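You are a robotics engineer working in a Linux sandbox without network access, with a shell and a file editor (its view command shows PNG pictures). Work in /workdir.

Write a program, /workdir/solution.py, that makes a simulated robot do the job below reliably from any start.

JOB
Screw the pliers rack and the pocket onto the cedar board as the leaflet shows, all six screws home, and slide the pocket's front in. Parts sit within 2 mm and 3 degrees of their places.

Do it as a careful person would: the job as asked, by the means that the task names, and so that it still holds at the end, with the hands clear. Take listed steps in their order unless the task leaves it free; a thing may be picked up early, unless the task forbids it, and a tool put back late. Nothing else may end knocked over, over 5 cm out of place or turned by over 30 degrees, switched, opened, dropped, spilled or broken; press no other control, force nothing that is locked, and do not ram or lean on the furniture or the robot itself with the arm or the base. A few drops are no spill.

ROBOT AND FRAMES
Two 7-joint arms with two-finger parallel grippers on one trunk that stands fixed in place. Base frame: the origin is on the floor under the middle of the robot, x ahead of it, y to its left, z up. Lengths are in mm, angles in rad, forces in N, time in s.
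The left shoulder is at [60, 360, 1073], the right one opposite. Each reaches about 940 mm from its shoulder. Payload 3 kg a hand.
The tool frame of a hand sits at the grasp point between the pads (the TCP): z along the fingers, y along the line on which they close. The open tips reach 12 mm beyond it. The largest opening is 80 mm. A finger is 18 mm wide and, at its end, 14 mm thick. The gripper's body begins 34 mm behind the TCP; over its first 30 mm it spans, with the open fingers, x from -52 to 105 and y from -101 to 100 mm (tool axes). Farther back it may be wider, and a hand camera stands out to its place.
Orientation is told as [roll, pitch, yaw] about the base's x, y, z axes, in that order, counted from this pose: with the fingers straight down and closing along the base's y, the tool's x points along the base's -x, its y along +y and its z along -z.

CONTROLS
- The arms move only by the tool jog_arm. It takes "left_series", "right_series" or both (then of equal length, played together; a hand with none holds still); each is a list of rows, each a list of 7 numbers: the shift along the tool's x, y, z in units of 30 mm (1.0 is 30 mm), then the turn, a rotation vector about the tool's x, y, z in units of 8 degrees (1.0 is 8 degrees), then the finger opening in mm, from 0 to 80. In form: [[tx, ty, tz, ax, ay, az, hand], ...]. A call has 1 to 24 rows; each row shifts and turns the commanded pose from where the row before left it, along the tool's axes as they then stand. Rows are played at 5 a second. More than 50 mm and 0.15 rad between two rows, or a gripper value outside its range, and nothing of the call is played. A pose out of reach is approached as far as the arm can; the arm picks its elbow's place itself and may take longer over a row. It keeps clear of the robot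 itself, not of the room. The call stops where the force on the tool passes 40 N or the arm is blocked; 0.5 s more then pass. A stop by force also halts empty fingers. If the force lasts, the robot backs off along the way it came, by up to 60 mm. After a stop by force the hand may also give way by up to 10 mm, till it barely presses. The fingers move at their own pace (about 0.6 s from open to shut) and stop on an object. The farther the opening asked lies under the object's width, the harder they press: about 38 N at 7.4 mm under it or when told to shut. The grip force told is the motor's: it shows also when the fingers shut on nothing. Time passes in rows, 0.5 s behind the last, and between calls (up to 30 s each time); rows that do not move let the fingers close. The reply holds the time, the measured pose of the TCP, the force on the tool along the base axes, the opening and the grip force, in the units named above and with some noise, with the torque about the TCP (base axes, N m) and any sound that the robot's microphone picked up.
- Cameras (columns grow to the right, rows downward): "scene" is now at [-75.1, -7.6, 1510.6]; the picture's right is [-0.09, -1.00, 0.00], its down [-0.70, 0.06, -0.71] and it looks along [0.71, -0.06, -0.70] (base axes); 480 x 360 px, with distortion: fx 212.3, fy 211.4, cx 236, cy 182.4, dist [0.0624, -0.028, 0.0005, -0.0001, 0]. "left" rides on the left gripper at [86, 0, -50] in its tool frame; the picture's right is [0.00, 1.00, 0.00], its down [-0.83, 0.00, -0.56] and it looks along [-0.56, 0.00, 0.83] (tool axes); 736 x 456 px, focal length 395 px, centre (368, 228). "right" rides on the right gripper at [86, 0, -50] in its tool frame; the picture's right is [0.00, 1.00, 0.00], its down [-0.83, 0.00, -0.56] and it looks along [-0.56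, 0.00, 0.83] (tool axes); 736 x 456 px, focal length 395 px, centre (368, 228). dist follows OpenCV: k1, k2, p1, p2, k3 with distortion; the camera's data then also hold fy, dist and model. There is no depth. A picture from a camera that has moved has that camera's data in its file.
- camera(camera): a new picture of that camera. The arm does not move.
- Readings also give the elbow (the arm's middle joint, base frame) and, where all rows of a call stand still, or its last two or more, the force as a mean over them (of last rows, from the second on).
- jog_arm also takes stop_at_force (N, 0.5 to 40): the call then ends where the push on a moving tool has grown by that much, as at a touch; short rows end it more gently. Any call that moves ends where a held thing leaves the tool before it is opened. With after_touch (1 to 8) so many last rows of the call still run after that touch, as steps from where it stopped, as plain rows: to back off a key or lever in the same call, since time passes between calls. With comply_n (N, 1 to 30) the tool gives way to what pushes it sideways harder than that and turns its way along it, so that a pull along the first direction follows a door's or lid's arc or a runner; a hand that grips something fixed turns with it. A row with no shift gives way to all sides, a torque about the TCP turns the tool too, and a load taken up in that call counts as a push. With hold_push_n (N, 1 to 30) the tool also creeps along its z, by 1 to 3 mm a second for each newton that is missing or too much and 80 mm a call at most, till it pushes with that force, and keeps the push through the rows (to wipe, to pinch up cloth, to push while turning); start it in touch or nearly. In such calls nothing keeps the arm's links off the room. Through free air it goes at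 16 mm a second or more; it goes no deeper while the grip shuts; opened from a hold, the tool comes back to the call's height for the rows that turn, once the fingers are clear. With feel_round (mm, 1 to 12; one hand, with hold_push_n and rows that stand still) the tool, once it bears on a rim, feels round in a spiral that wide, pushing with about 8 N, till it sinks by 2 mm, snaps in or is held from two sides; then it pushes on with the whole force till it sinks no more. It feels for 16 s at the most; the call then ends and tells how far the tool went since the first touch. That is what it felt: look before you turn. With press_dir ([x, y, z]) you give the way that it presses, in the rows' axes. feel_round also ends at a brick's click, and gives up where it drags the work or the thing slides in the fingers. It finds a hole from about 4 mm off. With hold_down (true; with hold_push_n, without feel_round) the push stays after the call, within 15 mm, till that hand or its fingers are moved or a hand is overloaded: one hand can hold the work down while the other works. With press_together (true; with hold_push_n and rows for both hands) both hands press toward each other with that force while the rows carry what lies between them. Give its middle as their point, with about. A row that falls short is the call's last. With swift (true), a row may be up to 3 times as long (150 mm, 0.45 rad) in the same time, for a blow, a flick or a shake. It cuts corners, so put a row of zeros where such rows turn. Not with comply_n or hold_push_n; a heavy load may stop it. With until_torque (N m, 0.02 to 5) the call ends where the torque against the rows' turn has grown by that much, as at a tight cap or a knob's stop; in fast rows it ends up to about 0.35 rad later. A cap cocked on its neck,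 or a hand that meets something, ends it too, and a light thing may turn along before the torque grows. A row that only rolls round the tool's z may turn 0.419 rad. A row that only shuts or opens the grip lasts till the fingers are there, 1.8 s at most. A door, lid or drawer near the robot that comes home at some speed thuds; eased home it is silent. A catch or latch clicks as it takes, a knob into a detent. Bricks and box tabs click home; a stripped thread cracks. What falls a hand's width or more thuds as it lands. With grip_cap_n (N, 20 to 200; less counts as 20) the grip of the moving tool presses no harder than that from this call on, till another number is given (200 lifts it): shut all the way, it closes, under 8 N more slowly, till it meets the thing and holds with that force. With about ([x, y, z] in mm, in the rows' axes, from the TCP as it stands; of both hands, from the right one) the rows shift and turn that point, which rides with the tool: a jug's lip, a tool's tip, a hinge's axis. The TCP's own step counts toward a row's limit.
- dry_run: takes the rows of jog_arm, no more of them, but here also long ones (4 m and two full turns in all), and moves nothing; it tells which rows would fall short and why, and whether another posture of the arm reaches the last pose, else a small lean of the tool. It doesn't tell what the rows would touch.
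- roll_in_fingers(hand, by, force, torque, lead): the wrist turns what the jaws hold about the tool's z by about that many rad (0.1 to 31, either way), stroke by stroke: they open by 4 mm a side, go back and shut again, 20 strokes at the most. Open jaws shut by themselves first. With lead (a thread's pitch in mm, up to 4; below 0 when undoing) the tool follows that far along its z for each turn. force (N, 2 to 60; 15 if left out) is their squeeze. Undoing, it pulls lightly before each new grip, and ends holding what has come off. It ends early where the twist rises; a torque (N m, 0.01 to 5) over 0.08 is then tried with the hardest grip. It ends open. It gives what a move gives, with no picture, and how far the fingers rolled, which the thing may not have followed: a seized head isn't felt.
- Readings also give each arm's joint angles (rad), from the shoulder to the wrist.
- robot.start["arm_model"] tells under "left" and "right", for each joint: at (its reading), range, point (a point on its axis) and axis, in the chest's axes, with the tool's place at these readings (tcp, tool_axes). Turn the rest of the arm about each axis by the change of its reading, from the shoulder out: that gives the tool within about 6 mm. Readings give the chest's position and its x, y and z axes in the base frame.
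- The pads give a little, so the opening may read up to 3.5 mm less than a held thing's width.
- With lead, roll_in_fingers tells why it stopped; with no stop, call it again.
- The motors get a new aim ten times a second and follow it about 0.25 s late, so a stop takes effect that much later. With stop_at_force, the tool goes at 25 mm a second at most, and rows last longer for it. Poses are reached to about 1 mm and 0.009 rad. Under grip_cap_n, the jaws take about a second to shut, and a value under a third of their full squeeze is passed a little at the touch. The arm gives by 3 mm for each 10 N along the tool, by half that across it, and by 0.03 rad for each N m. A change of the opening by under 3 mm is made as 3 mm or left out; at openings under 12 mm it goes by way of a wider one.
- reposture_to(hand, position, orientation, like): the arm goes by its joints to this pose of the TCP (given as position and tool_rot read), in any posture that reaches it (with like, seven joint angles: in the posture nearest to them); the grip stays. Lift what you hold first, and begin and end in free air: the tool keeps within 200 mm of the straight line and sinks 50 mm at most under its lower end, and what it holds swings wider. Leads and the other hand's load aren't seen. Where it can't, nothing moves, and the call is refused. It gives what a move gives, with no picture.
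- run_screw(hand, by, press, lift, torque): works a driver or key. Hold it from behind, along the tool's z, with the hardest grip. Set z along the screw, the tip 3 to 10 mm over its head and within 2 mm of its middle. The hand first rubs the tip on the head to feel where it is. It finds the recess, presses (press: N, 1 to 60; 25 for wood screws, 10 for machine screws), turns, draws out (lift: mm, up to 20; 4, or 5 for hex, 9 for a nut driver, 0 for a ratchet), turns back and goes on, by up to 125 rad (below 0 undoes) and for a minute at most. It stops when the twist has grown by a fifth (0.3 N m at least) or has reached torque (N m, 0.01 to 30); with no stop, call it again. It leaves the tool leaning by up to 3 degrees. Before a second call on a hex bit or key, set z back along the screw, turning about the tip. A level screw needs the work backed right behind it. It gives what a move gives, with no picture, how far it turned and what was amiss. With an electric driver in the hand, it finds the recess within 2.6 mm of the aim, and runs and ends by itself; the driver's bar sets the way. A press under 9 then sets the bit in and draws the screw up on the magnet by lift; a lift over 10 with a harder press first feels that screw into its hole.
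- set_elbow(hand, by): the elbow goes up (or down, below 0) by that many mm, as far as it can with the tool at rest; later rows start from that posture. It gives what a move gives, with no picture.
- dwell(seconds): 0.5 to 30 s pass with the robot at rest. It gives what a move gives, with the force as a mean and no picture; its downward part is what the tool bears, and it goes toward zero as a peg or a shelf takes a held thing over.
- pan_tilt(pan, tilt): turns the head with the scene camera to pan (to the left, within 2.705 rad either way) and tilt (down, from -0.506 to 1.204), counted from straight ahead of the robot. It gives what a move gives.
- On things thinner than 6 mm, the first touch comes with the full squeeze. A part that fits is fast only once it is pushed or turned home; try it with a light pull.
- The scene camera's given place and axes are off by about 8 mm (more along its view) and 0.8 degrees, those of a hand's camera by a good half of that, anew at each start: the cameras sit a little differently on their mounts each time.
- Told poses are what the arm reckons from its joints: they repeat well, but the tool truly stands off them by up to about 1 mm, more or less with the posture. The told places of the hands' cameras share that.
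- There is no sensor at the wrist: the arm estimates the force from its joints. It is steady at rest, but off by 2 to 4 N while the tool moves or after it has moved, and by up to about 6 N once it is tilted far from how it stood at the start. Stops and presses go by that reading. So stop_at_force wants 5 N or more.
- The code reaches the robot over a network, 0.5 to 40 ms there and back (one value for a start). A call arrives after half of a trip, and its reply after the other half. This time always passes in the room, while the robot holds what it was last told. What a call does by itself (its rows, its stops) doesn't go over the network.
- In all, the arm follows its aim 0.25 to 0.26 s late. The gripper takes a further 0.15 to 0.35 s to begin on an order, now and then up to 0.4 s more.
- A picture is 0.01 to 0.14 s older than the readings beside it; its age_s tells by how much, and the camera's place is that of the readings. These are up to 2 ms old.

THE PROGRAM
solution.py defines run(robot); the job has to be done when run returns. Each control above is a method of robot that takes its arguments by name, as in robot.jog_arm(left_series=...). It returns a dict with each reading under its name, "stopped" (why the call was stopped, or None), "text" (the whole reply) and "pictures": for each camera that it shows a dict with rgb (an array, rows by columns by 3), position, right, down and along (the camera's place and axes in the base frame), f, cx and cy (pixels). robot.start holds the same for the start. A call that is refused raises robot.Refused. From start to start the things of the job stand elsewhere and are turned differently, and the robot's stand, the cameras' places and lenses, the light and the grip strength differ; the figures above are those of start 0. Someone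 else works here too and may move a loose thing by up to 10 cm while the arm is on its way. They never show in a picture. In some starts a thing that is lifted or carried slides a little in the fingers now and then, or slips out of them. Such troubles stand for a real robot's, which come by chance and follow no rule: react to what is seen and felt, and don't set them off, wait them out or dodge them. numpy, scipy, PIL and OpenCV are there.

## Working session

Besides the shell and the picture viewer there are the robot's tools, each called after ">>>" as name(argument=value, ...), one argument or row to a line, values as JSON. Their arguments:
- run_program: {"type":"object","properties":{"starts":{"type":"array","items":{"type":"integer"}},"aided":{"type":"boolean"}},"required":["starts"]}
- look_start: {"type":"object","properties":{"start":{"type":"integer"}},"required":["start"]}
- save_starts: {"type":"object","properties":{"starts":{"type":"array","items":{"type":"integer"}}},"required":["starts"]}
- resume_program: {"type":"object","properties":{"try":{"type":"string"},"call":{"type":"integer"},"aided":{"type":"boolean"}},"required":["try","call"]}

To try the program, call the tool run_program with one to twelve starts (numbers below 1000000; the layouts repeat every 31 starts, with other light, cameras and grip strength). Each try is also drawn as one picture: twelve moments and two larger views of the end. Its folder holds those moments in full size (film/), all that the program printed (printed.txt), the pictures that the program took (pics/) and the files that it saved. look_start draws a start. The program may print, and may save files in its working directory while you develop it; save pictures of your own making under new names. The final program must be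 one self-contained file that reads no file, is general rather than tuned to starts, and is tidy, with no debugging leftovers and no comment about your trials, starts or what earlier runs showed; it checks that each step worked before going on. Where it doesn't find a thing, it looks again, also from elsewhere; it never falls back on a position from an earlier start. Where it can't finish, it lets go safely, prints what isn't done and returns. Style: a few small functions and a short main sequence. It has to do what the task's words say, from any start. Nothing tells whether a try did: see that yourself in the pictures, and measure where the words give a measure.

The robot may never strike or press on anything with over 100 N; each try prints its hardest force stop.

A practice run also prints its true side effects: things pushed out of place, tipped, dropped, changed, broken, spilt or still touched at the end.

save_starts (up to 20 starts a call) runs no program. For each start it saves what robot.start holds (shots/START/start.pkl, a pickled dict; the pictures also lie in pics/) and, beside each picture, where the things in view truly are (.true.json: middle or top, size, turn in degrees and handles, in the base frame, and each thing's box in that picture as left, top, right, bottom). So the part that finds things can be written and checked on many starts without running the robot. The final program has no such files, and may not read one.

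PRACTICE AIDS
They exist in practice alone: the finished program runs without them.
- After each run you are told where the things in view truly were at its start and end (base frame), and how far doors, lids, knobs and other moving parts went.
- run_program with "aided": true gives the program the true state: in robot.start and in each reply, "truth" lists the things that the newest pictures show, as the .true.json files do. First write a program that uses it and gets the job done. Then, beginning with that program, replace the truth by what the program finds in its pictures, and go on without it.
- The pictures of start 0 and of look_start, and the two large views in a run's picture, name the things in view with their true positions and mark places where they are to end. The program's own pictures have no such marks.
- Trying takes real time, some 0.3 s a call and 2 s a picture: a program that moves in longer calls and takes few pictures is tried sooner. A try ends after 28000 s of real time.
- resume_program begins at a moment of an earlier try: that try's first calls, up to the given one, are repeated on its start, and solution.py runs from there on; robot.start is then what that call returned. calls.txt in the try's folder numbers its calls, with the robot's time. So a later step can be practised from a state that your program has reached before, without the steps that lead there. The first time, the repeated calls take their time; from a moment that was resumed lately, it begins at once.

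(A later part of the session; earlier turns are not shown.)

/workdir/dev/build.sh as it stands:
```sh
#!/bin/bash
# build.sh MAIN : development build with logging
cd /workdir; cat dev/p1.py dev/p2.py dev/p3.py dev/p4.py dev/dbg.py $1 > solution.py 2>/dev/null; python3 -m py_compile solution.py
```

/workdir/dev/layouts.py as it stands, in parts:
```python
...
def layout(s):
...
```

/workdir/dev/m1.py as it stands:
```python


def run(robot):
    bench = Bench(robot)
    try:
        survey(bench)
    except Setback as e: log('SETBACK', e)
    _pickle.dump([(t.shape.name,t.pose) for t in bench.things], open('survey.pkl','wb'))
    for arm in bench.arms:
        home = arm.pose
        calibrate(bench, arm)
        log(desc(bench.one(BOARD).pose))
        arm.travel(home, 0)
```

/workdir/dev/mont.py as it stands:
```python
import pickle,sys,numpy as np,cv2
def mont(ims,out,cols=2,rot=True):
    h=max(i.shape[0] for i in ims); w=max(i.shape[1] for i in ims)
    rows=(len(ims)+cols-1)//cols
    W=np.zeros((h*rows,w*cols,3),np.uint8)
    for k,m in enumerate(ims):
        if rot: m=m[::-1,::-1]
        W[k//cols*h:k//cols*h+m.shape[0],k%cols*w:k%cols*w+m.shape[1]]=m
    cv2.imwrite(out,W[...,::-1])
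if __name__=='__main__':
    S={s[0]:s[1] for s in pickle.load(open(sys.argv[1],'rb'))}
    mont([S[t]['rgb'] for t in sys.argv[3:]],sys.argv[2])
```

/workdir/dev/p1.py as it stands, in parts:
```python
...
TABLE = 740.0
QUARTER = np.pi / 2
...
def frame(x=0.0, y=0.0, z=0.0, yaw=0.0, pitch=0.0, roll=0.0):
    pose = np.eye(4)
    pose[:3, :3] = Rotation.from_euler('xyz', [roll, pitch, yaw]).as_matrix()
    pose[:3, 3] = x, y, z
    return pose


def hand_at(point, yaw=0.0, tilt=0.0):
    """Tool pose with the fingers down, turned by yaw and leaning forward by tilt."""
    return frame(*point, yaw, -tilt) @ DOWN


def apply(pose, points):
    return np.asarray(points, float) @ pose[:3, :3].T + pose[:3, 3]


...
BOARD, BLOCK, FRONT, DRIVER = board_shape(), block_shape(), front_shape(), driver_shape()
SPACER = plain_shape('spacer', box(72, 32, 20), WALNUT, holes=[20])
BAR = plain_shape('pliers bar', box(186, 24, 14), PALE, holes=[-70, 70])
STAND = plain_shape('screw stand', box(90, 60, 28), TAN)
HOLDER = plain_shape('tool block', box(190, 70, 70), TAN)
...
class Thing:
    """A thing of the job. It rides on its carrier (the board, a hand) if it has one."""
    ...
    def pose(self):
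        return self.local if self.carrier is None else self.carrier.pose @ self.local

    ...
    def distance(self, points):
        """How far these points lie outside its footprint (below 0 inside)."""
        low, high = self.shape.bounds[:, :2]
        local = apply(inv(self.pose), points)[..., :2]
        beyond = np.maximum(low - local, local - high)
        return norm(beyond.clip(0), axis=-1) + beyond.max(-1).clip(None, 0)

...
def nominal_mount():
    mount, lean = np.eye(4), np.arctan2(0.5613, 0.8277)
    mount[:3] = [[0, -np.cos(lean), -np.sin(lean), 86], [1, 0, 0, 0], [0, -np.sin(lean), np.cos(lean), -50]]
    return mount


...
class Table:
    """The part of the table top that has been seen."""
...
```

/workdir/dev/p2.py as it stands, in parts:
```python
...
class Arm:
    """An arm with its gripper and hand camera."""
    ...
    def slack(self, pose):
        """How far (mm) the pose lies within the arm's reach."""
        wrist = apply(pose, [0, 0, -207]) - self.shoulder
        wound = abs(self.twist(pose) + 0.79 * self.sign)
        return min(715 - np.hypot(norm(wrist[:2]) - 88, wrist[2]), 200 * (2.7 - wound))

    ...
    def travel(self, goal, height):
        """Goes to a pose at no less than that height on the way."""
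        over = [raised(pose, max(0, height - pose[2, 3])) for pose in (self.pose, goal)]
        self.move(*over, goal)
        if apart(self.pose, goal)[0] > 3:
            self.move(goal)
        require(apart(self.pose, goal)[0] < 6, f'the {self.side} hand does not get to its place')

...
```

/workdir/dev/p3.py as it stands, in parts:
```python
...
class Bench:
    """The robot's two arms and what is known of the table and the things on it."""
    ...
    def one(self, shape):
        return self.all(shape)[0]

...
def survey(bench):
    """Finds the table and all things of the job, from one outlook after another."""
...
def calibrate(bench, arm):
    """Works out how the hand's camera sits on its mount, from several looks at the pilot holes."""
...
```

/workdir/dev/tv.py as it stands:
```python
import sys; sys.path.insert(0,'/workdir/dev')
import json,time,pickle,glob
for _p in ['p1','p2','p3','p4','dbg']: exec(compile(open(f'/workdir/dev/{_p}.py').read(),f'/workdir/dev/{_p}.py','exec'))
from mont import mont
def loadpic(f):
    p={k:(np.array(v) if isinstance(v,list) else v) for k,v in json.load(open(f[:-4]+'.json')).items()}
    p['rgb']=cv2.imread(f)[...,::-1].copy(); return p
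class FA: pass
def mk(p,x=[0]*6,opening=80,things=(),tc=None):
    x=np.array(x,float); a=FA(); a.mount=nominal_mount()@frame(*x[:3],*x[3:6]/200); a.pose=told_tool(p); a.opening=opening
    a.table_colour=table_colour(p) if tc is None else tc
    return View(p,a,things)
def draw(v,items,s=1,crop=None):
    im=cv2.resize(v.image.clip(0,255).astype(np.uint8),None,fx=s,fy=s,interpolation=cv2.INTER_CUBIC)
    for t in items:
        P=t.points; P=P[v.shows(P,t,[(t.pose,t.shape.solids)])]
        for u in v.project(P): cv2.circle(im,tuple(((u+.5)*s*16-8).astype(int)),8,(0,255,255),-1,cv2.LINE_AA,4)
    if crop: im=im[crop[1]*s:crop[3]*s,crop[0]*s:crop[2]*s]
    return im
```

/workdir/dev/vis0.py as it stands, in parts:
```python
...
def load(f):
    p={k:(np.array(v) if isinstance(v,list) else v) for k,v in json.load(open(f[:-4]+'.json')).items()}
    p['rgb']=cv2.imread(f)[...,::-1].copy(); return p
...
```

>>> run_program(
  starts=[22,25,17,6],
)

```text
start 22: the program ran to its end; ended at 38 s after 25 calls; force stops 0; side effects: none; picture: runs/013_start22/film.png
truly, at the start (base frame, mm): cedar board middle [785.0, -61.0, 749.0], turned -89.0 degrees; walnut spacer middle [707.0, 200.0, 750.0], turned -170.0 degrees; walnut spacer middle [596.0, 257.0, 750.0], turned -154.0 degrees; pliers bar middle [626.0, 57.0, 747.0], turned -56.0 degrees; grooved cherry block middle [871.0, 212.0, 750.0], turned 174.0 degrees; grooved cherry block middle [729.0, 265.0, 750.0], turned -22.0 degrees; pocket front middle [854.0, 396.0, 750.0], turned 114.0 degrees; wood screw middle [681.0, -366.0, 761.0], turned -55.0 degrees; wood screw middle [698.0, -391.0, 761.0], turned -55.0 degrees; wood screw middle [715.0, -415.0, 761.0], turned -55.0 degrees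; wood screw middle [705.0, -349.0, 761.0], turned -55.0 degrees; wood screw middle [722.0, -374.0, 761.0], turned -55.0 degrees; wood screw middle [739.0, -398.0, 761.0], turned -55.0 degrees; screw stand middle [710.0, -382.0, 754.0], turned -55.0 degrees; cross screwdriver middle [931.0, -292.0, 841.0], turned -102.0 degrees; electric cross screwdriver middle [947.0, -210.0, 899.0], turned -102.0 degrees
truly, at the end (base frame, mm): cedar board middle [785.0, -61.0, 749.0], turned -89.0 degrees; walnut spacer middle [707.0, 200.0, 750.0], turned -170.0 degrees; walnut spacer middle [596.0, 257.0, 750.0], turned -154.0 degrees; pliers bar middle [626.0, 57.0, 747.0], turned -56.0 degrees; grooved cherry block middle [871.0, 212.0, 750.0], turned 174.0 degrees; grooved cherry block middle [729.0, 265.0, 750.0], turned -22.0 degrees; pocket front middle [854.0, 396.0, 750.0], turned 114.0 degrees; wood screw middle [681.0, -366.0, 761.0], turned -55.0 degrees; wood screw middle [698.0, -391.0, 761.0], turned -55.0 degrees; wood screw middle [715.0, -415.0, 761.0], turned -55.0 degrees; wood screw middle [705.0, -349.0, 761.0], turned -55.0 degrees; wood screw middle [722.0, -374.0, 761.0], turned -55.0 degrees; wood screw middle [739.0, -398.0, 761.0], turned -55.0 degrees; screw stand middle [710.0, -382.0, 754.0], turned -55.0 degrees
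truly, parts that move: way bar (green end pushed in: it drives in; red: o slides from -5 (shut) to 5 (open) mm: 5 at the start, 5 to 5 on the way, 5 at the end; electric cross screwdriver shaft turns from 0 (shut) to 360 (open) degrees: 0 at the start, 0 to 0 on the way, 0 at the end
calib left 14 [ 4.27 -0.41 -6.19 -0.83 -1.99 -0.25 -3.73  0.07  0.42 -0.53] [0.06 0.13 0.16]
[785.7, -59.2, 740.0, -88.92, 0.0, 0.0]
calib right 20 [ 0.46 -5.1  -0.38  0.93  0.63 -1.2   1.75 -0.66 -0.86 -0.56] [0.04 0.09 0.18]
[785.0, -61.0, 740.0, -89.08, 0.0, 0.0]

start 25: the program crashed; ended at 12 s after 7 calls; force stops 0; side effects: none; picture: runs/013_start25/film.png
truly, at the start (base frame, mm): cedar board middle [777.0, -156.0, 749.0], turned -84.0 degrees; walnut spacer middle [697.0, 90.0, 750.0], turned -147.0 degrees; walnut spacer middle [594.0, 155.0, 750.0], turned 162.0 degrees; pliers bar middle [620.0, -72.0, 747.0], turned -90.0 degrees; grooved cherry block middle [838.0, 111.0, 750.0], turned 168.0 degrees; grooved cherry block middle [694.0, 163.0, 750.0], turned 18.0 degrees; pocket front middle [670.0, 251.0, 750.0], turned -51.0 degrees; wood screw middle [610.0, -385.0, 761.0], turned -120.0 degrees; wood screw middle [596.0, -412.0, 761.0], turned -120.0 degrees; wood screw middle [581.0, -438.0, 761.0], turned -120.0 degrees; wood screw middle [637.0, -400.0, 761.0], turned -120.0 degrees; wood screw middle [622.0, -426.0, 761.0], turned -120.0 degrees; wood screw middle [607.0, -452.0, 761.0], turned -120.0 degrees; screw stand middle [608.0, -419.0, 754.0], turned -120.0 degrees; electric cross screwdriver middle [768.0, -464.0, 899.0], turned -68.0 degrees; way bar (green end pushed in: it drives in; red: o middle [764.0, -466.0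, 848.0], slid to 5.0 (shut -5.0, open 5.0)
truly, at the end (base frame, mm): cedar board middle [777.0, -156.0, 749.0], turned -84.0 degrees; walnut spacer middle [697.0, 90.0, 750.0], turned -147.0 degrees; walnut spacer middle [594.0, 155.0, 750.0], turned 162.0 degrees; pliers bar middle [620.0, -72.0, 747.0], turned -90.0 degrees; grooved cherry block middle [838.0, 111.0, 750.0], turned 168.0 degrees; grooved cherry block middle [694.0, 163.0, 750.0], turned 18.0 degrees; pocket front middle [670.0, 251.0, 750.0], turned -51.0 degrees; wood screw middle [610.0, -385.0, 761.0], turned -120.0 degrees; wood screw middle [596.0, -412.0, 761.0], turned -120.0 degrees; wood screw middle [581.0, -438.0, 761.0], turned -120.0 degrees; wood screw middle [637.0, -400.0, 761.0], turned -120.0 degrees; wood screw middle [622.0, -426.0, 761.0], turned -120.0 degrees; wood screw middle [607.0, -452.0, 761.0], turned -120.0 degrees; electric cross screwdriver middle [768.0, -464.0, 899.0], turned -68.0 degrees; screw stand middle [608.0, -419.0, 754.0], turned -120.0 degrees; way bar (green end pushed in: it drives in; red: o middle [764.0, -466.0, 848.0], slid to 5.0 (shut -5.0, open 5.0)
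truly, parts that move: way bar (green end pushed in: it drives in; red: o slides from -5 (shut) to 5 (open) mm: 5 at the start, 5 to 5 on the way, 5 at the end
Traceback (most recent call last):
  File "solution.py", line 615, in run
    calibrate(bench, arm)
    ~~~~~~~~~^^^^^^^^^^^^
  File "solution.py", line 580, in calibrate
    arm.travel(arm.sight(target, distance, ahead + turn, tilt), 0)
    ~~~~~~~~~~^^^^^^^^^^^^^^^^^^^^^^^^^^^^^^^^^^^^^^^^^^^^^^^^^^^^
  File "solution.py", line 483, in travel
    require(apart(self.pose, goal)[0] < 6, f'the {self.side} hand does not get to its place')
    ~~~~~~~^^^^^^^^^^^^^^^^^^^^^^^^^^^^^^^^^^^^^^^^^^^^^^^^^^^^^^^^^^^^^^^^^^^^^^^^^^^^^^^^^^
  File "solution.py", line 27, in require
    raise Setback(complaint)
<run_path>.Setback: the left hand does not get to its place

start 17: the program ran to its end; ended at 42 s after 28 calls; force stops 0; side effects: none; picture: runs/013_start17/film.png
truly, at the start (base frame, mm): cedar board middle [811.0, -48.0, 749.0], turned -113.0 degrees; walnut spacer middle [716.0, 191.0, 750.0], turned 178.0 degrees; walnut spacer middle [678.0, 257.0, 750.0], turned -152.0 degrees; pliers bar middle [626.0, -18.0, 747.0], turned -86.0 degrees; grooved cherry block middle [833.0, 214.0, 750.0], turned 176.0 degrees; grooved cherry block middle [814.0, 272.0, 750.0], turned 25.0 degrees; pocket front middle [766.0, 372.0, 750.0], turned -32.0 degrees; wood screw middle [718.0, -297.0, 761.0], turned -107.0 degrees; wood screw middle [709.0, -326.0, 761.0], turned -107.0 degrees; wood screw middle [701.0, -355.0, 761.0], turned -107.0 degrees; wood screw middle [747.0, -306.0, 761.0], turned -107.0 degrees; wood screw middle [738.0, -335.0, 761.0], turned -107.0 degrees; wood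 screw middle [729.0, -363.0, 761.0], turned -107.0 degrees; screw stand middle [723.0, -330.0, 754.0], turned -107.0 degrees
truly, at the end (base frame, mm): cedar board middle [811.0, -48.0, 749.0], turned -113.0 degrees; walnut spacer middle [716.0, 191.0, 750.0], turned 178.0 degrees; walnut spacer middle [678.0, 257.0, 750.0], turned -152.0 degrees; pliers bar middle [626.0, -18.0, 747.0], turned -86.0 degrees; grooved cherry block middle [833.0, 214.0, 750.0], turned 176.0 degrees; grooved cherry block middle [814.0, 272.0, 750.0], turned 25.0 degrees; pocket front middle [766.0, 372.0, 750.0], turned -32.0 degrees; wood screw middle [718.0, -297.0, 761.0], turned -107.0 degrees; wood screw middle [709.0, -326.0, 761.0], turned -107.0 degrees; wood screw middle [701.0, -355.0, 761.0], turned -107.0 degrees; wood screw middle [747.0, -306.0, 761.0], turned -107.0 degrees; wood screw middle [738.0, -335.0, 761.0], turned -107.0 degrees; wood screw middle [729.0, -363.0, 761.0], turned -107.0 degrees; screw stand middle [723.0, -330.0, 754.0], turned -107.0 degrees; electric cross screwdriver middle [886.0, -325.0, 899.0], turned -72.0 degrees; way bar (green end pushed in: it drives in; red: o middle [882.0, -327.0, 848.0], slid to 5.0 (shut -5.0, open 5.0)
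truly, parts that move: way bar (green end pushed in: it drives in; red: o slides from -5 (shut) to 5 (open) mm: 5 at the start, 5 to 5 on the way, 5 at the end; electric cross screwdriver shaft turns from 0 (shut) to 360 (open) degrees: 0 at the start, 0 to 0 on the way, 0 at the end
calib left 15 [-3.49  0.76 -5.86 -1.53 -0.02  1.17  4.34  1.53  0.88  2.77] [0.04 0.11 0.31]
[810.1, -48.1, 740.0, -113.24, 0.0, 0.0]
calib right 19 [-2.41  0.94  4.4   1.06 -0.2   1.2  -1.01  0.4   0.5   0.13] [0.07 0.19 0.55]
[810.8, -47.4, 740.0, -113.2, 0.0, 0.0]

start 6: the program ran to its end; ended at 42 s after 28 calls; force stops 0; side effects: none; picture: runs/013_start6/film.png
truly, at the start (base frame, mm): cedar board middle [806.0, -27.0, 749.0], turned -80.0 degrees; walnut spacer middle [672.0, 199.0, 750.0], turned -176.0 degrees; walnut spacer middle [576.0, 185.0, 750.0], turned 163.0 degrees; pliers bar middle [642.0, 34.0, 747.0], turned -81.0 degrees; grooved cherry block middle [813.0, 207.0, 750.0], turned 159.0 degrees; grooved cherry block middle [858.0, 281.0, 750.0], turned 31.0 degrees; pocket front middle [751.0, 372.0, 750.0], turned 110.0 degrees; wood screw middle [622.0, -327.0, 761.0], turned -105.0 degrees; wood screw middle [614.0, -356.0, 761.0], turned -105.0 degrees; wood screw middle [606.0, -385.0, 761.0], turned -105.0 degrees; wood screw middle [651.0, -335.0, 761.0], turned -105.0 degrees; wood screw middle [643.0, -364.0, 761.0], turned -105.0 degrees; wood screw middle [635.0, -393.0, 761.0], turned -105.0 degrees; electric cross screwdriver middle [825.0, -354.0, 899.0], turned -88.0 degrees; screw stand middle [628.0, -360.0, 754.0], turned -105.0 degrees; way bar (green end pushed in: it drives in; red: o middle [821.0, -354.0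, 848.0], slid to 5.0 (shut -5.0, open 5.0)
truly, at the end (base frame, mm): cedar board middle [806.0, -27.0, 749.0], turned -80.0 degrees; walnut spacer middle [672.0, 199.0, 750.0], turned -176.0 degrees; walnut spacer middle [576.0, 185.0, 750.0], turned 163.0 degrees; pliers bar middle [642.0, 34.0, 747.0], turned -81.0 degrees; grooved cherry block middle [813.0, 207.0, 750.0], turned 159.0 degrees; grooved cherry block middle [858.0, 281.0, 750.0], turned 31.0 degrees; pocket front middle [751.0, 372.0, 750.0], turned 110.0 degrees; wood screw middle [622.0, -327.0, 761.0], turned -105.0 degrees; wood screw middle [614.0, -356.0, 761.0], turned -105.0 degrees; wood screw middle [606.0, -385.0, 761.0], turned -105.0 degrees; wood screw middle [651.0, -335.0, 761.0], turned -105.0 degrees; wood screw middle [643.0, -364.0, 761.0], turned -105.0 degrees; wood screw middle [635.0, -393.0, 761.0], turned -105.0 degrees; screw stand middle [628.0, -360.0, 754.0], turned -105.0 degrees; electric cross screwdriver middle [825.0, -354.0, 899.0], turned -88.0 degrees; way bar (green end pushed in: it drives in; red: o middle [821.0, -354.0, 848.0], slid to 5.0 (shut -5.0, open 5.0)
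truly, parts that move: way bar (green end pushed in: it drives in; red: o slides from -5 (shut) to 5 (open) mm: 5 at the start, 5 to 5 on the way, 5 at the end; electric cross screwdriver shaft turns from 0 (shut) to 360 (open) degrees: 0 at the start, 0 to 0 on the way, 0 at the end
calib left 18 [-2.31  1.39 -1.9  -0.29 -0.71  0.1   0.21  1.11 -1.48  1.85] [0.06 0.22 0.32]
[806.5, -26.3, 740.0, -79.57, 0.0, 0.0]
calib right 11 [-2.34 -1.92 -5.79 -2.16  0.38 -1.54  0.21 -0.34 -0.56  0.9 ] [0.04 0.13 0.19]
[806.2, -26.6, 740.0, -79.31, 0.0, 0.0]
```

```bash
cd /workdir; ls runs/013_start25; cut -c1-600 runs/013_start25/calls.txt; cat > dev/dbg.py <<'E'


import pickle as _pickle, time as _time, builtins as _bi
_trace = []
def log(*a):
    with open('trace.txt', 'a') as f: _bi.print(*a, file=f)
def print(*a):
    log('PRINT', *a); _bi.print(*a, flush=True)
def desc(T):
    return np.round(T[:3,3],1).tolist()+np.degrees(Rotation.from_matrix(T[:3,:3]).as_euler('xyz'))[::-1].round(2).tolist()
class Spy:
    def __init__(s, robot, n=0):
        s._r, s.n, s.start = robot, n, robot.start
    def __getattr__(s, name):
        f = getattr(s._r, name)
        def g(**kw):
            r = f(**kw); s.n += 1
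            sides = [k[:-7] for k in kw if k.endswith('_series')] or [kw[k] for k in ('hand',) if k in kw]
            o = {k: (len(v) if k.endswith('_series') else np.round(v,2).tolist() if isinstance(v,list) else v) for k, v in kw.items()}
            line = f'  #{s.n} {name} {o} t={r.get("time")}'
            for d in sides:
                line += f' | {r[d+"_position"]} {r[d+"_tool_rot"]} F{r[d+"_wrist_force"]} T{r[d+"_torque"]} o{r[d+"_opening"]} g{r[d+"_finger_force"]}'
            extra = [l for l in r['text'].split('\n') if not l.startswith(('left','right','chest','head','time')) and name != 'camera']
            log(line.replace('_series',''), *extra)
            return r
        return g
def save_state(bench, tag):
    robot = bench.robot; n = robot.n
    def th(t): return (t.shape.name, t.local, None if t.carrier is None else (t.carrier.side if isinstance(t.carrier, Arm) else bench.things.index(t.carrier)), {k:v for k,v in vars(t).items() if k not in ('shape','local','carrier')})
    _pickle.dump(dict(n=n, things=[th(t) for t in bench.things], table=bench.table.edges, arms=[{k: v for k, v in vars(a).items() if k != 'robot'} for a in bench.arms],
        extra={k:v for k,v in vars(bench).items() if k not in ('robot','things','table','arms','left','right')}), open(f'state_{tag}.pkl', 'wb'))
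    log(f'STATE {tag} after call {n}')
def load_state(robot, path):
    d = _pickle.load(open(path, 'rb')); bench = Bench.__new__(Bench)
    bench.robot = Spy(robot, d['n']) if robot else None; bench.arms = []
    for a in d['arms']:
        arm = Arm.__new__(Arm); vars(arm).update(a); arm.robot = bench.robot; bench.arms.append(arm)
    bench.left, bench.right = bench.arms
    bench.table = Table.__new__(Table); bench.table.edges = d['table']; vars(bench).update(d['extra'])
    shapes = {s.name: s for s in globals().values() if isinstance(s, Shape)}
    bench.things = [Thing(shapes[n], l) for n, l, c, e in d['things']]
    for t, (n, l, c, e) in zip(bench.things, d['things']):
        t.carrier = None if c is None else getattr(bench, c) if isinstance(c, str) else bench.things[c]; vars(t).update(e)
    return bench
E
sed -i 's/bench = Bench(robot)/bench = Bench(Spy(robot))/' dev/m1.py; dev/build.sh dev/m1.py
```

```text
calls.txt
film
film.png
pics
printed.txt
solution.py
survey.pkl
1 1.8 s jog_arm
2 1.8 s camera
3 1.8 s camera
4 8.7 s jog_arm
5 8.7 s camera
6 11.8 s jog_arm
7 12.5 s jog_arm
```

>>> run_program(
  starts=[25],
)

```text
start 25: the program crashed; ended at 12 s after 7 calls; force stops 0; side effects: none; picture: runs/014_start25/film.png
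truly, at the start (base frame, mm): cedar board middle [777.0, -156.0, 749.0], turned -84.0 degrees; walnut spacer middle [697.0, 90.0, 750.0], turned -147.0 degrees; walnut spacer middle [594.0, 155.0, 750.0], turned 162.0 degrees; pliers bar middle [620.0, -72.0, 747.0], turned -90.0 degrees; grooved cherry block middle [838.0, 111.0, 750.0], turned 168.0 degrees; grooved cherry block middle [694.0, 163.0, 750.0], turned 18.0 degrees; pocket front middle [670.0, 251.0, 750.0], turned -51.0 degrees; wood screw middle [610.0, -385.0, 761.0], turned -120.0 degrees; wood screw middle [596.0, -412.0, 761.0], turned -120.0 degrees; wood screw middle [581.0, -438.0, 761.0], turned -120.0 degrees; wood screw middle [637.0, -400.0, 761.0], turned -120.0 degrees; wood screw middle [622.0, -426.0, 761.0], turned -120.0 degrees; wood screw middle [607.0, -452.0, 761.0], turned -120.0 degrees; screw stand middle [608.0, -419.0, 754.0], turned -120.0 degrees; electric cross screwdriver middle [768.0, -464.0, 899.0], turned -68.0 degrees; way bar (green end pushed in: it drives in; red: o middle [764.0, -466.0, 848.0], slid to 5.0 (shut -5.0, open 5.0)
truly, at the end (base frame, mm): cedar board middle [777.0, -156.0, 749.0], turned -84.0 degrees; walnut spacer middle [697.0, 90.0, 750.0], turned -147.0 degrees; walnut spacer middle [594.0, 155.0, 750.0], turned 162.0 degrees; pliers bar middle [620.0, -72.0, 747.0], turned -90.0 degrees; grooved cherry block middle [838.0, 111.0, 750.0], turned 168.0 degrees; grooved cherry block middle [694.0, 163.0, 750.0], turned 18.0 degrees; pocket front middle [670.0, 251.0, 750.0], turned -51.0 degrees; wood screw middle [610.0, -385.0, 761.0], turned -120.0 degrees; wood screw middle [596.0, -412.0, 761.0], turned -120.0 degrees; wood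 screw middle [581.0, -438.0, 761.0], turned -120.0 degrees; wood screw middle [637.0, -400.0, 761.0], turned -120.0 degrees; wood screw middle [622.0, -426.0, 761.0], turned -120.0 degrees; wood screw middle [607.0, -452.0, 761.0], turned -120.0 degrees; electric cross screwdriver middle [768.0, -464.0, 899.0], turned -68.0 degrees; screw stand middle [608.0, -419.0, 754.0], turned -120.0 degrees; way bar (green end pushed in: it drives in; red: o middle [764.0, -466.0, 848.0], slid to 5.0 (shut -5.0, open 5.0)
truly, parts that move: way bar (green end pushed in: it drives in; red: o slides from -5 (shut) to 5 (open) mm: 5 at the start, 5 to 5 on the way, 5 at the end
Traceback (most recent call last):
  File "solution.py", line 653, in run
    calibrate(bench, arm)
    ~~~~~~~~~^^^^^^^^^^^^
  File "solution.py", line 580, in calibrate
    arm.travel(arm.sight(target, distance, ahead + turn, tilt), 0)
    ~~~~~~~~~~^^^^^^^^^^^^^^^^^^^^^^^^^^^^^^^^^^^^^^^^^^^^^^^^^^^^
  File "solution.py", line 483, in travel
    require(apart(self.pose, goal)[0] < 6, f'the {self.side} hand does not get to its place')
    ~~~~~~~^^^^^^^^^^^^^^^^^^^^^^^^^^^^^^^^^^^^^^^^^^^^^^^^^^^^^^^^^^^^^^^^^^^^^^^^^^^^^^^^^^
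  File "solution.py", line 27, in require
    raise Setback(complaint)
<run_path>.Setback: the left hand does not get to its place
```

```bash
cd /workdir; cat runs/014_start25/trace.txt
```

```text
  #1 jog_arm {'left': 6, 'right': 6} t=1.8 | [500.2, 220.2, 1099.8] [0.0, -0.002, -0.002] F[1.2, 0.3, -1.1] T[-0.24, 0.09, 0.02] o80.1 g0.1 | [500.2, -219.7, 1100.1] [0.0, 0.0, 0.0] F[2.0, 0.4, -0.2] T[-0.06, 0.31, 0.07] o80.1 g0.0
  #2 camera {'camera': 'left'} t=None
  #3 camera {'camera': 'right'} t=None
  #4 jog_arm {'left': 13} t=8.6 | [688.9, -81.1, 986.8] [-0.003, -0.002, -0.223] F[2.1, 1.0, -0.8] T[-0.12, 0.24, 0.22] o80.1 g0.0
  #5 camera {'camera': 'left'} t=None
  #6 jog_arm {'left': 11} t=11.7 | [676.9, -111.0, 967.4] [-0.002, -0.111, -0.028] F[2.0, 1.6, -0.5] T[-0.21, 0.19, 0.01] o80.1 g0.1
  #7 jog_arm {'left': 7} t=12.4 | [676.8, -111.1, 966.5] [0.0, -0.11, -0.029] F[1.9, 2.2, -1.0] T[-0.28, 0.16, 0.0] o80.1 g0.1
```

```bash
cd /workdir; python3 - <<'E'
import re
s=open('dev/dbg.py').read()
s=s.replace("if not l.startswith(('left','right','chest','head','time')) and name != 'camera'","if l.split(':')[0] not in robot_keys(r) and name != 'camera'")
s=s.replace("class Spy:","def robot_keys(r): return [k for k in r if k.startswith(('left_','right_','chest','head','time'))]\nclass Spy:")
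open('dev/dbg.py','w').write(s)
E
cat > dev/m1.py <<'E'


def run(robot):
    bench = Bench(Spy(robot))
    try:
        survey(bench)
        for arm in bench.arms:
            home = arm.pose
            calibrate(bench, arm)
            log(desc(bench.one(BOARD).pose))
            arm.travel(home, 0)
    except Setback as e: print('SETBACK', e)
E
dev/build.sh dev/m1.py
```

```text
(no output)
```

>>> run_program(
  starts=[25],
)

```text
start 25: the program ran to its end; ended at 13 s after 7 calls; force stops 0; side effects: none; picture: runs/015_start25/film.png
truly, at the start (base frame, mm): cedar board middle [777.0, -156.0, 749.0], turned -84.0 degrees; walnut spacer middle [697.0, 90.0, 750.0], turned -147.0 degrees; walnut spacer middle [594.0, 155.0, 750.0], turned 162.0 degrees; pliers bar middle [620.0, -72.0, 747.0], turned -90.0 degrees; grooved cherry block middle [838.0, 111.0, 750.0], turned 168.0 degrees; grooved cherry block middle [694.0, 163.0, 750.0], turned 18.0 degrees; pocket front middle [670.0, 251.0, 750.0], turned -51.0 degrees; wood screw middle [610.0, -385.0, 761.0], turned -120.0 degrees; wood screw middle [596.0, -412.0, 761.0], turned -120.0 degrees; wood screw middle [581.0, -438.0, 761.0], turned -120.0 degrees; wood screw middle [637.0, -400.0, 761.0], turned -120.0 degrees; wood screw middle [622.0, -426.0, 761.0], turned -120.0 degrees; wood screw middle [607.0, -452.0, 761.0], turned -120.0 degrees; screw stand middle [608.0, -419.0, 754.0], turned -120.0 degrees; electric cross screwdriver middle [768.0, -464.0, 899.0], turned -68.0 degrees; way bar (green end pushed in: it drives in; red: o middle [764.0, -466.0, 848.0], slid to 5.0 (shut -5.0, open 5.0)
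truly, at the end (base frame, mm): cedar board middle [777.0, -156.0, 749.0], turned -84.0 degrees; walnut spacer middle [697.0, 90.0, 750.0], turned -147.0 degrees; walnut spacer middle [594.0, 155.0, 750.0], turned 162.0 degrees; pliers bar middle [620.0, -72.0, 747.0], turned -90.0 degrees; grooved cherry block middle [838.0, 111.0, 750.0], turned 168.0 degrees; grooved cherry block middle [694.0, 163.0, 750.0], turned 18.0 degrees; pocket front middle [670.0, 251.0, 750.0], turned -51.0 degrees; wood screw middle [610.0, -385.0, 761.0], turned -120.0 degrees; wood screw middle [596.0, -412.0, 761.0], turned -120.0 degrees; wood screw middle [581.0, -438.0, 761.0], turned -120.0 degrees; wood screw middle [637.0, -400.0, 761.0], turned -120.0 degrees; wood screw middle [622.0, -426.0, 761.0], turned -120.0 degrees; wood screw middle [607.0, -452.0, 761.0], turned -120.0 degrees; electric cross screwdriver middle [768.0, -464.0, 899.0], turned -68.0 degrees; screw stand middle [608.0, -419.0, 754.0], turned -120.0 degrees; way bar (green end pushed in: it drives in; red: o middle [764.0, -466.0, 848.0], slid to 5.0 (shut -5.0, open 5.0)
truly, parts that move: way bar (green end pushed in: it drives in; red: o slides from -5 (shut) to 5 (open) mm: 5 at the start, 5 to 5 on the way, 5 at the end
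SETBACK the left hand does not get to its place
```

```bash
cd /workdir; tail -5 runs/015_start25/trace.txt
```

```text
  #4 jog_arm {'left': 13} t=8.6 | [689.1, -81.1, 986.5] [0.0, 0.005, -0.229] F[1.4, 0.7, -1.0] T[-0.16, 0.15, 0.25] o80.1 g0.0 left joints allow a turn about the tool's z of: [4.189, -1.745]
  #5 camera {'camera': 'left'} t=None
  #6 jog_arm {'left': 11} t=11.9 | [677.5, -111.0, 967.0] [0.002, -0.11, -0.026] F[2.3, 1.8, -0.9] T[-0.23, 0.24, -0.06] o80.1 g0.0 left hand out of reach, approached as far as the arm can: row 4 (row 4: the arm would meet the other arm; short by 19.0 mm and 0.122 rad) left joints allow a turn about the tool's z of: [4.712, -0.873]
  #7 jog_arm {'left': 7} t=12.6 | [677.4, -111.0, 966.8] [0.002, -0.11, -0.028] F[2.0, 2.0, -0.8] T[-0.25, 0.2, -0.05] o80.1 g0.1 left hand out of reach, approached as far as the arm can: row 1 (row 1: the arm would meet the other arm; short by 19.0 mm and 0.122 rad) left joints allow a turn about the tool's z of: [4.712, -0.873]
PRINT SETBACK the left hand does not get to its place
```

```bash
cd /workdir; cat > dev/fake.py <<'E'
from tv import *; from layouts import layout
DRV={13:None}
def fake_bench(s):
    L=layout(s); b=Bench.__new__(Bench); b.things=[]; b.arms=[]
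    for side in ('left','right'):
        a=Arm.__new__(Arm); a.side=side; a.sign=1 if side=='left' else -1; a.shoulder=np.array([60,360*a.sign,1073.]); a.mount=nominal_mount(); b.arms.append(a)
    b.left,b.right=b.arms
    for n,sh,dy in [('cedar board',BOARD,0),('screw stand',STAND,0),('pliers bar',BAR,0),('pocket front',FRONT,90),('walnut spacer',SPACER,180),('grooved cherry block',BLOCK,180)]:
        for x,y,a in L[n]: b.things.append(Thing(sh,frame(x,y,TABLE,np.radians(a+dy))))
    extra={13:(850,-390,-90),17:(886,-325,-72),27:(869,-369,-104),29:(850,-390,-90)}
    if 'electric cross screwdriver' in L: x,y,a=L['electric cross screwdriver'][0]; off=42
    elif 'cross screwdriver' in L: x,y,a=L['cross screwdriver'][0]; off=-42
    else: x,y,a=extra[s]; off=42
    b.things.append(Thing(HOLDER,frame(x,y,TABLE,np.radians(a))@frame(off)))
    d=pickle.load(open(f'/workdir/shots/{s}/start.pkl','rb'))
    b.table=Table([mk(d['pictures'][k]) for k in ('left','right')])
    return b
if __name__=='__main__':
  for s in range(31):
    b=fake_bench(s); o=[]
    for t in b.things:
        if t.shape not in (SPACER,BLOCK,BAR,FRONT): continue
        w=t.shape.size[1]; x0=28 if t.shape is FRONT else 0
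        def room(sh):
            P=apply(t.pose,[[x0+sh+dx,sg*w/2,0] for dx in(-9,0,9) for sg in(-1,1)])
            return min(u.distance(P).min() for u in b.things if u is not t)
        need=None
        for tilt in np.arange(0,.75,.05):
            ps=[t.pose@hand_at((x0+sh,0,18),yaw,tilt) for yaw in(0,np.pi) for sh in ((0,) if t.shape is FRONT else (-20,20) if tilt else (0,))]
            if t.shape is FRONT: ps+=[t.pose@hand_at((28,sh,19.5),yaw,tilt) for yaw in(QUARTER,-QUARTER) for sh in ((-20,20) if tilt else (0,))]
            if max(b.left.slack(p) for p in ps)>0: need=tilt; break
        r=room(0)
        if r<30 or need!=0: o.append(f'{t.shape.name[-5:]} room {r:.0f}/{max(room(-18),room(18)):.0f} tilt {need if need is None else round(need,2)}')
    print(s,o)
E
cd dev; python3 fake.py
```

```text
0 ['front room 85/91 tilt 0.05', 'block room 100/115 tilt 0.35']
1 ['front room 101/102 tilt 0.2', 'block room 109/115 tilt 0.35']
2 ['block room 75/77 tilt 0.05']
3 []
4 ['block room 34/43 tilt 0.25', 'block room 47/58 tilt 0.2']
5 ['block room 41/54 tilt 0.25']
6 ['block room 57/71 tilt 0.05']
7 ['block room 25/32 tilt 0.0', 'block room 48/49 tilt 0.1']
8 ['block room 64/77 tilt 0.05']
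9 ['block room 30/34 tilt 0.05', 'block room 29/32 tilt 0.0']
10 ['block room 58/53 tilt 0.05']
11 ['front room 113/121 tilt 0.15']
12 ['block room 51/68 tilt 0.05']
13 ['front room 104/100 tilt 0.15', 'block room 21/25 tilt 0.2']
14 ['block room 95/97 tilt 0.35']
15 []
16 ['front room 16/34 tilt 0.0', 'block room 21/22 tilt 0.0']
17 ['block room 28/37 tilt 0.0']
18 ['block room 35/39 tilt 0.05']Traceback (most recent call last):
  File "/workdir/dev/fake.py", line 20, in <module>
    b=fake_bench(s); o=[]
  File "/workdir/dev/fake.py", line 13, in fake_bench
    else: x,y,a=extra[s]; off=42
                ~~~~~^^^
KeyError: 19
```

```bash
cd /workdir/dev; sed -i 's/extra={13:/extra={19:(878,-356,-90),13:/; s/x,y,a=extra\[s\]/x,y,a=extra.get(s,(850,-390,-90))/' fake.py; python3 fake.py | tail -12; cat ../runs/010_start21/solution.py | tail -40; grep -v '^ *>' ../runs/010_start21/printed.txt | cut -c1-200 | tail -30
```

```text
19 ['front room 88/99 tilt 0.05', 'block room 37/55 tilt 0.2']
20 ['front room 91/103 tilt 0.2', 'block room 55/59 tilt 0.1']
21 ['front room 53/69 tilt 0.45', 'pacer room 30/31 tilt 0.0', 'block room 27/35 tilt 0.05']
22 ['block room 80/82 tilt 0.05', 'block room 28/38 tilt 0.0']
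23 []
24 ['block room 29/33 tilt 0.05']
25 ['block room 68/70 tilt 0.05']
26 ['front room 37/52 tilt 0.2']
27 ['block room 36/53 tilt 0.05', 'block room 37/55 tilt 0.4']
28 []
29 ['block room 51/54 tilt 0.15']
30 ['block room 33/46 tilt 0.15', 'block room 38/52 tilt 0.15']
            r = s.jog(rows[i:i+24], **kw)
            if r['stopped']: print('stopped', r['stopped']); break
        return r
    def hand(s, w, n=3, **kw):
        s.grip = w
        return s.jog([[0]*6+[w]]*n, **kw)
    def look(s):
        r = s.robot.camera(camera=s.side); s.last=r
        return r['pictures'][s.side]
    def aim(s, target, dist, yaw=0., pitch=0.):
        R = ori(yaw, pitch)
        cam = np.array(target,float) - dist * (R @ [-.561, 0, .828])
        return s.move(cam - R @ [86,0,-50], R)
def both(L, R, pl, pr, Rl=None, Rr=None, step=40., **kw):
    Rl = L.R if Rl is None else Rl; Rr = R.R if Rr is None else Rr
    n = max(len(L.rows(np.array(pl,float), Rl, step)), len(R.rows(np.array(pr,float), Rr, step)))
    def rows(A,p,Q):
        p0, R0 = A.p, A.R; w = Rot.from_matrix(R0.T @ Q).as_rotvec()
        return [[float(v) for v in [*((R0 @ Rot.from_rotvec(w*i/n).as_matrix()).T @ (p-p0)/n/30), *(w/n/np.radians(8)), A.grip]] for i in range(n)]
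    r = L.take(L.robot.jog_arm(left_series=rows(L,np.array(pl,float),Rl), right_series=rows(R,np.array(pr,float),Rr), **kw))
    return r
def brief(A, tag='', r=None):
    s=A.state
    print(tag, A.side, 't', s['time'], A.p, s[A.side+'_tool_rot'], 'F', A.F, 'T', s[A.side+'_torque'], 'open', s[A.side+'_opening'], s[A.side+'_finger_force'], s['stopped'], flush=True)
    if r is not None:
        for l in r['text'].split('\n'):
            if not l.startswith(('left','right','chest','head','time')): print('    >',l)
def run(robot):
    st = dict(robot.start); st.update(robot.dwell(seconds=.5)); L = Arm(robot,'left',st); R = Arm(robot,'right',st); R.grip=0; L.grip=80
    L.aim([610,-214,790],300,-1.2,-.5)
    brief(R,'start')
    R.move([608.6,-214.8,777+195.5+5],ori(0),step=15); brief(R,'over'); L.look()
    for i in range(10):
        r=R.jog([[0,0,1.2/30,0,0,0,0],[0]*7]); brief(R,'down')
        if R.F[2]>3: break
    L.look()
    R.move(R.p+[0,0,35],step=5); L.look(); R.look()
    R.move([626.9,-238.7,1007],ori(0),step=15); R.move([626.9,-238.7,978],ori(0),step=15)
    r=R.take(robot.run_screw(hand='right',by=6,press=6,lift=20)); brief(R,'pick',r); L.look()
    R.move(R.p+[0,0,30],step=10); L.look(); R.look()
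start right t 115.7 [ 609.5 -213.9  978.1] [0.003, 0.0, 0.005] F [ 0.3 -0.8 -2.8] T [0.06, 0.03, 0.08] open 42.2 31.8 None
over right t 116.4 [ 608.7 -215.   976.6] [-0.005, 0.002, -0.004] F [ 0.6  0.8 -4.3] T [0.05, 0.01, -0.04] open 42.2 32.3 None
down right t 117.4 [ 608.7 -215.2  975.6] [-0.005, 0.002, -0.004] F [ 1.6 -0.3 -2.8] T [0.18, 0.14, -0.01] open 42.2 31.7 None
down right t 118.3 [ 608.8 -215.1  974.7] [-0.005, 0.002, -0.004] F [ 1.4  0.9 -2.4] T [0.05, 0.2, 0.09] open 42.2 31.6 None
down right t 119.2 [ 608.6 -215.1  973.6] [-0.005, 0.002, -0.004] F [ 0.3 -0.3 -2.2] T [0.17, 0.04, 0.06] open 42.2 32.0 None
down right t 120.1 [ 608.9 -215.4  972.4] [-0.005, 0.002, -0.004] F [ 0.3 -0.5 -1.4] T [0.22, -0.01, 0.07] open 42.2 32.7 None
down right t 121.1 [ 609.3 -215.2  971.1] [-0.005, 0.002, -0.004] F [ 0.6 -0.7 -1.9] T [0.21, -0.09, 0.0] open 42.2 32.1 None
down right t 122.0 [ 609.4 -215.2  970.9] [-0.007, 0.0, -0.004] F [ 0.5 -1.2  0.2] T [0.17, -0.09, 0.0] open 41.8 31.5 None
down right t 122.9 [ 609.5 -215.3  970.8] [-0.009, -0.002, -0.004] F [ 0.5 -1.5  3.7] T [0.13, -0.13, 0.02] open 41.8 31.7 None
pick right t 163.8 [ 626.4 -237.8  988.1] [-0.004, 0.003, -0.241] F [-0.5  0.6 -5.4] T [0.1, -0.16, 0.07] open 42.2 32.0 None
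```

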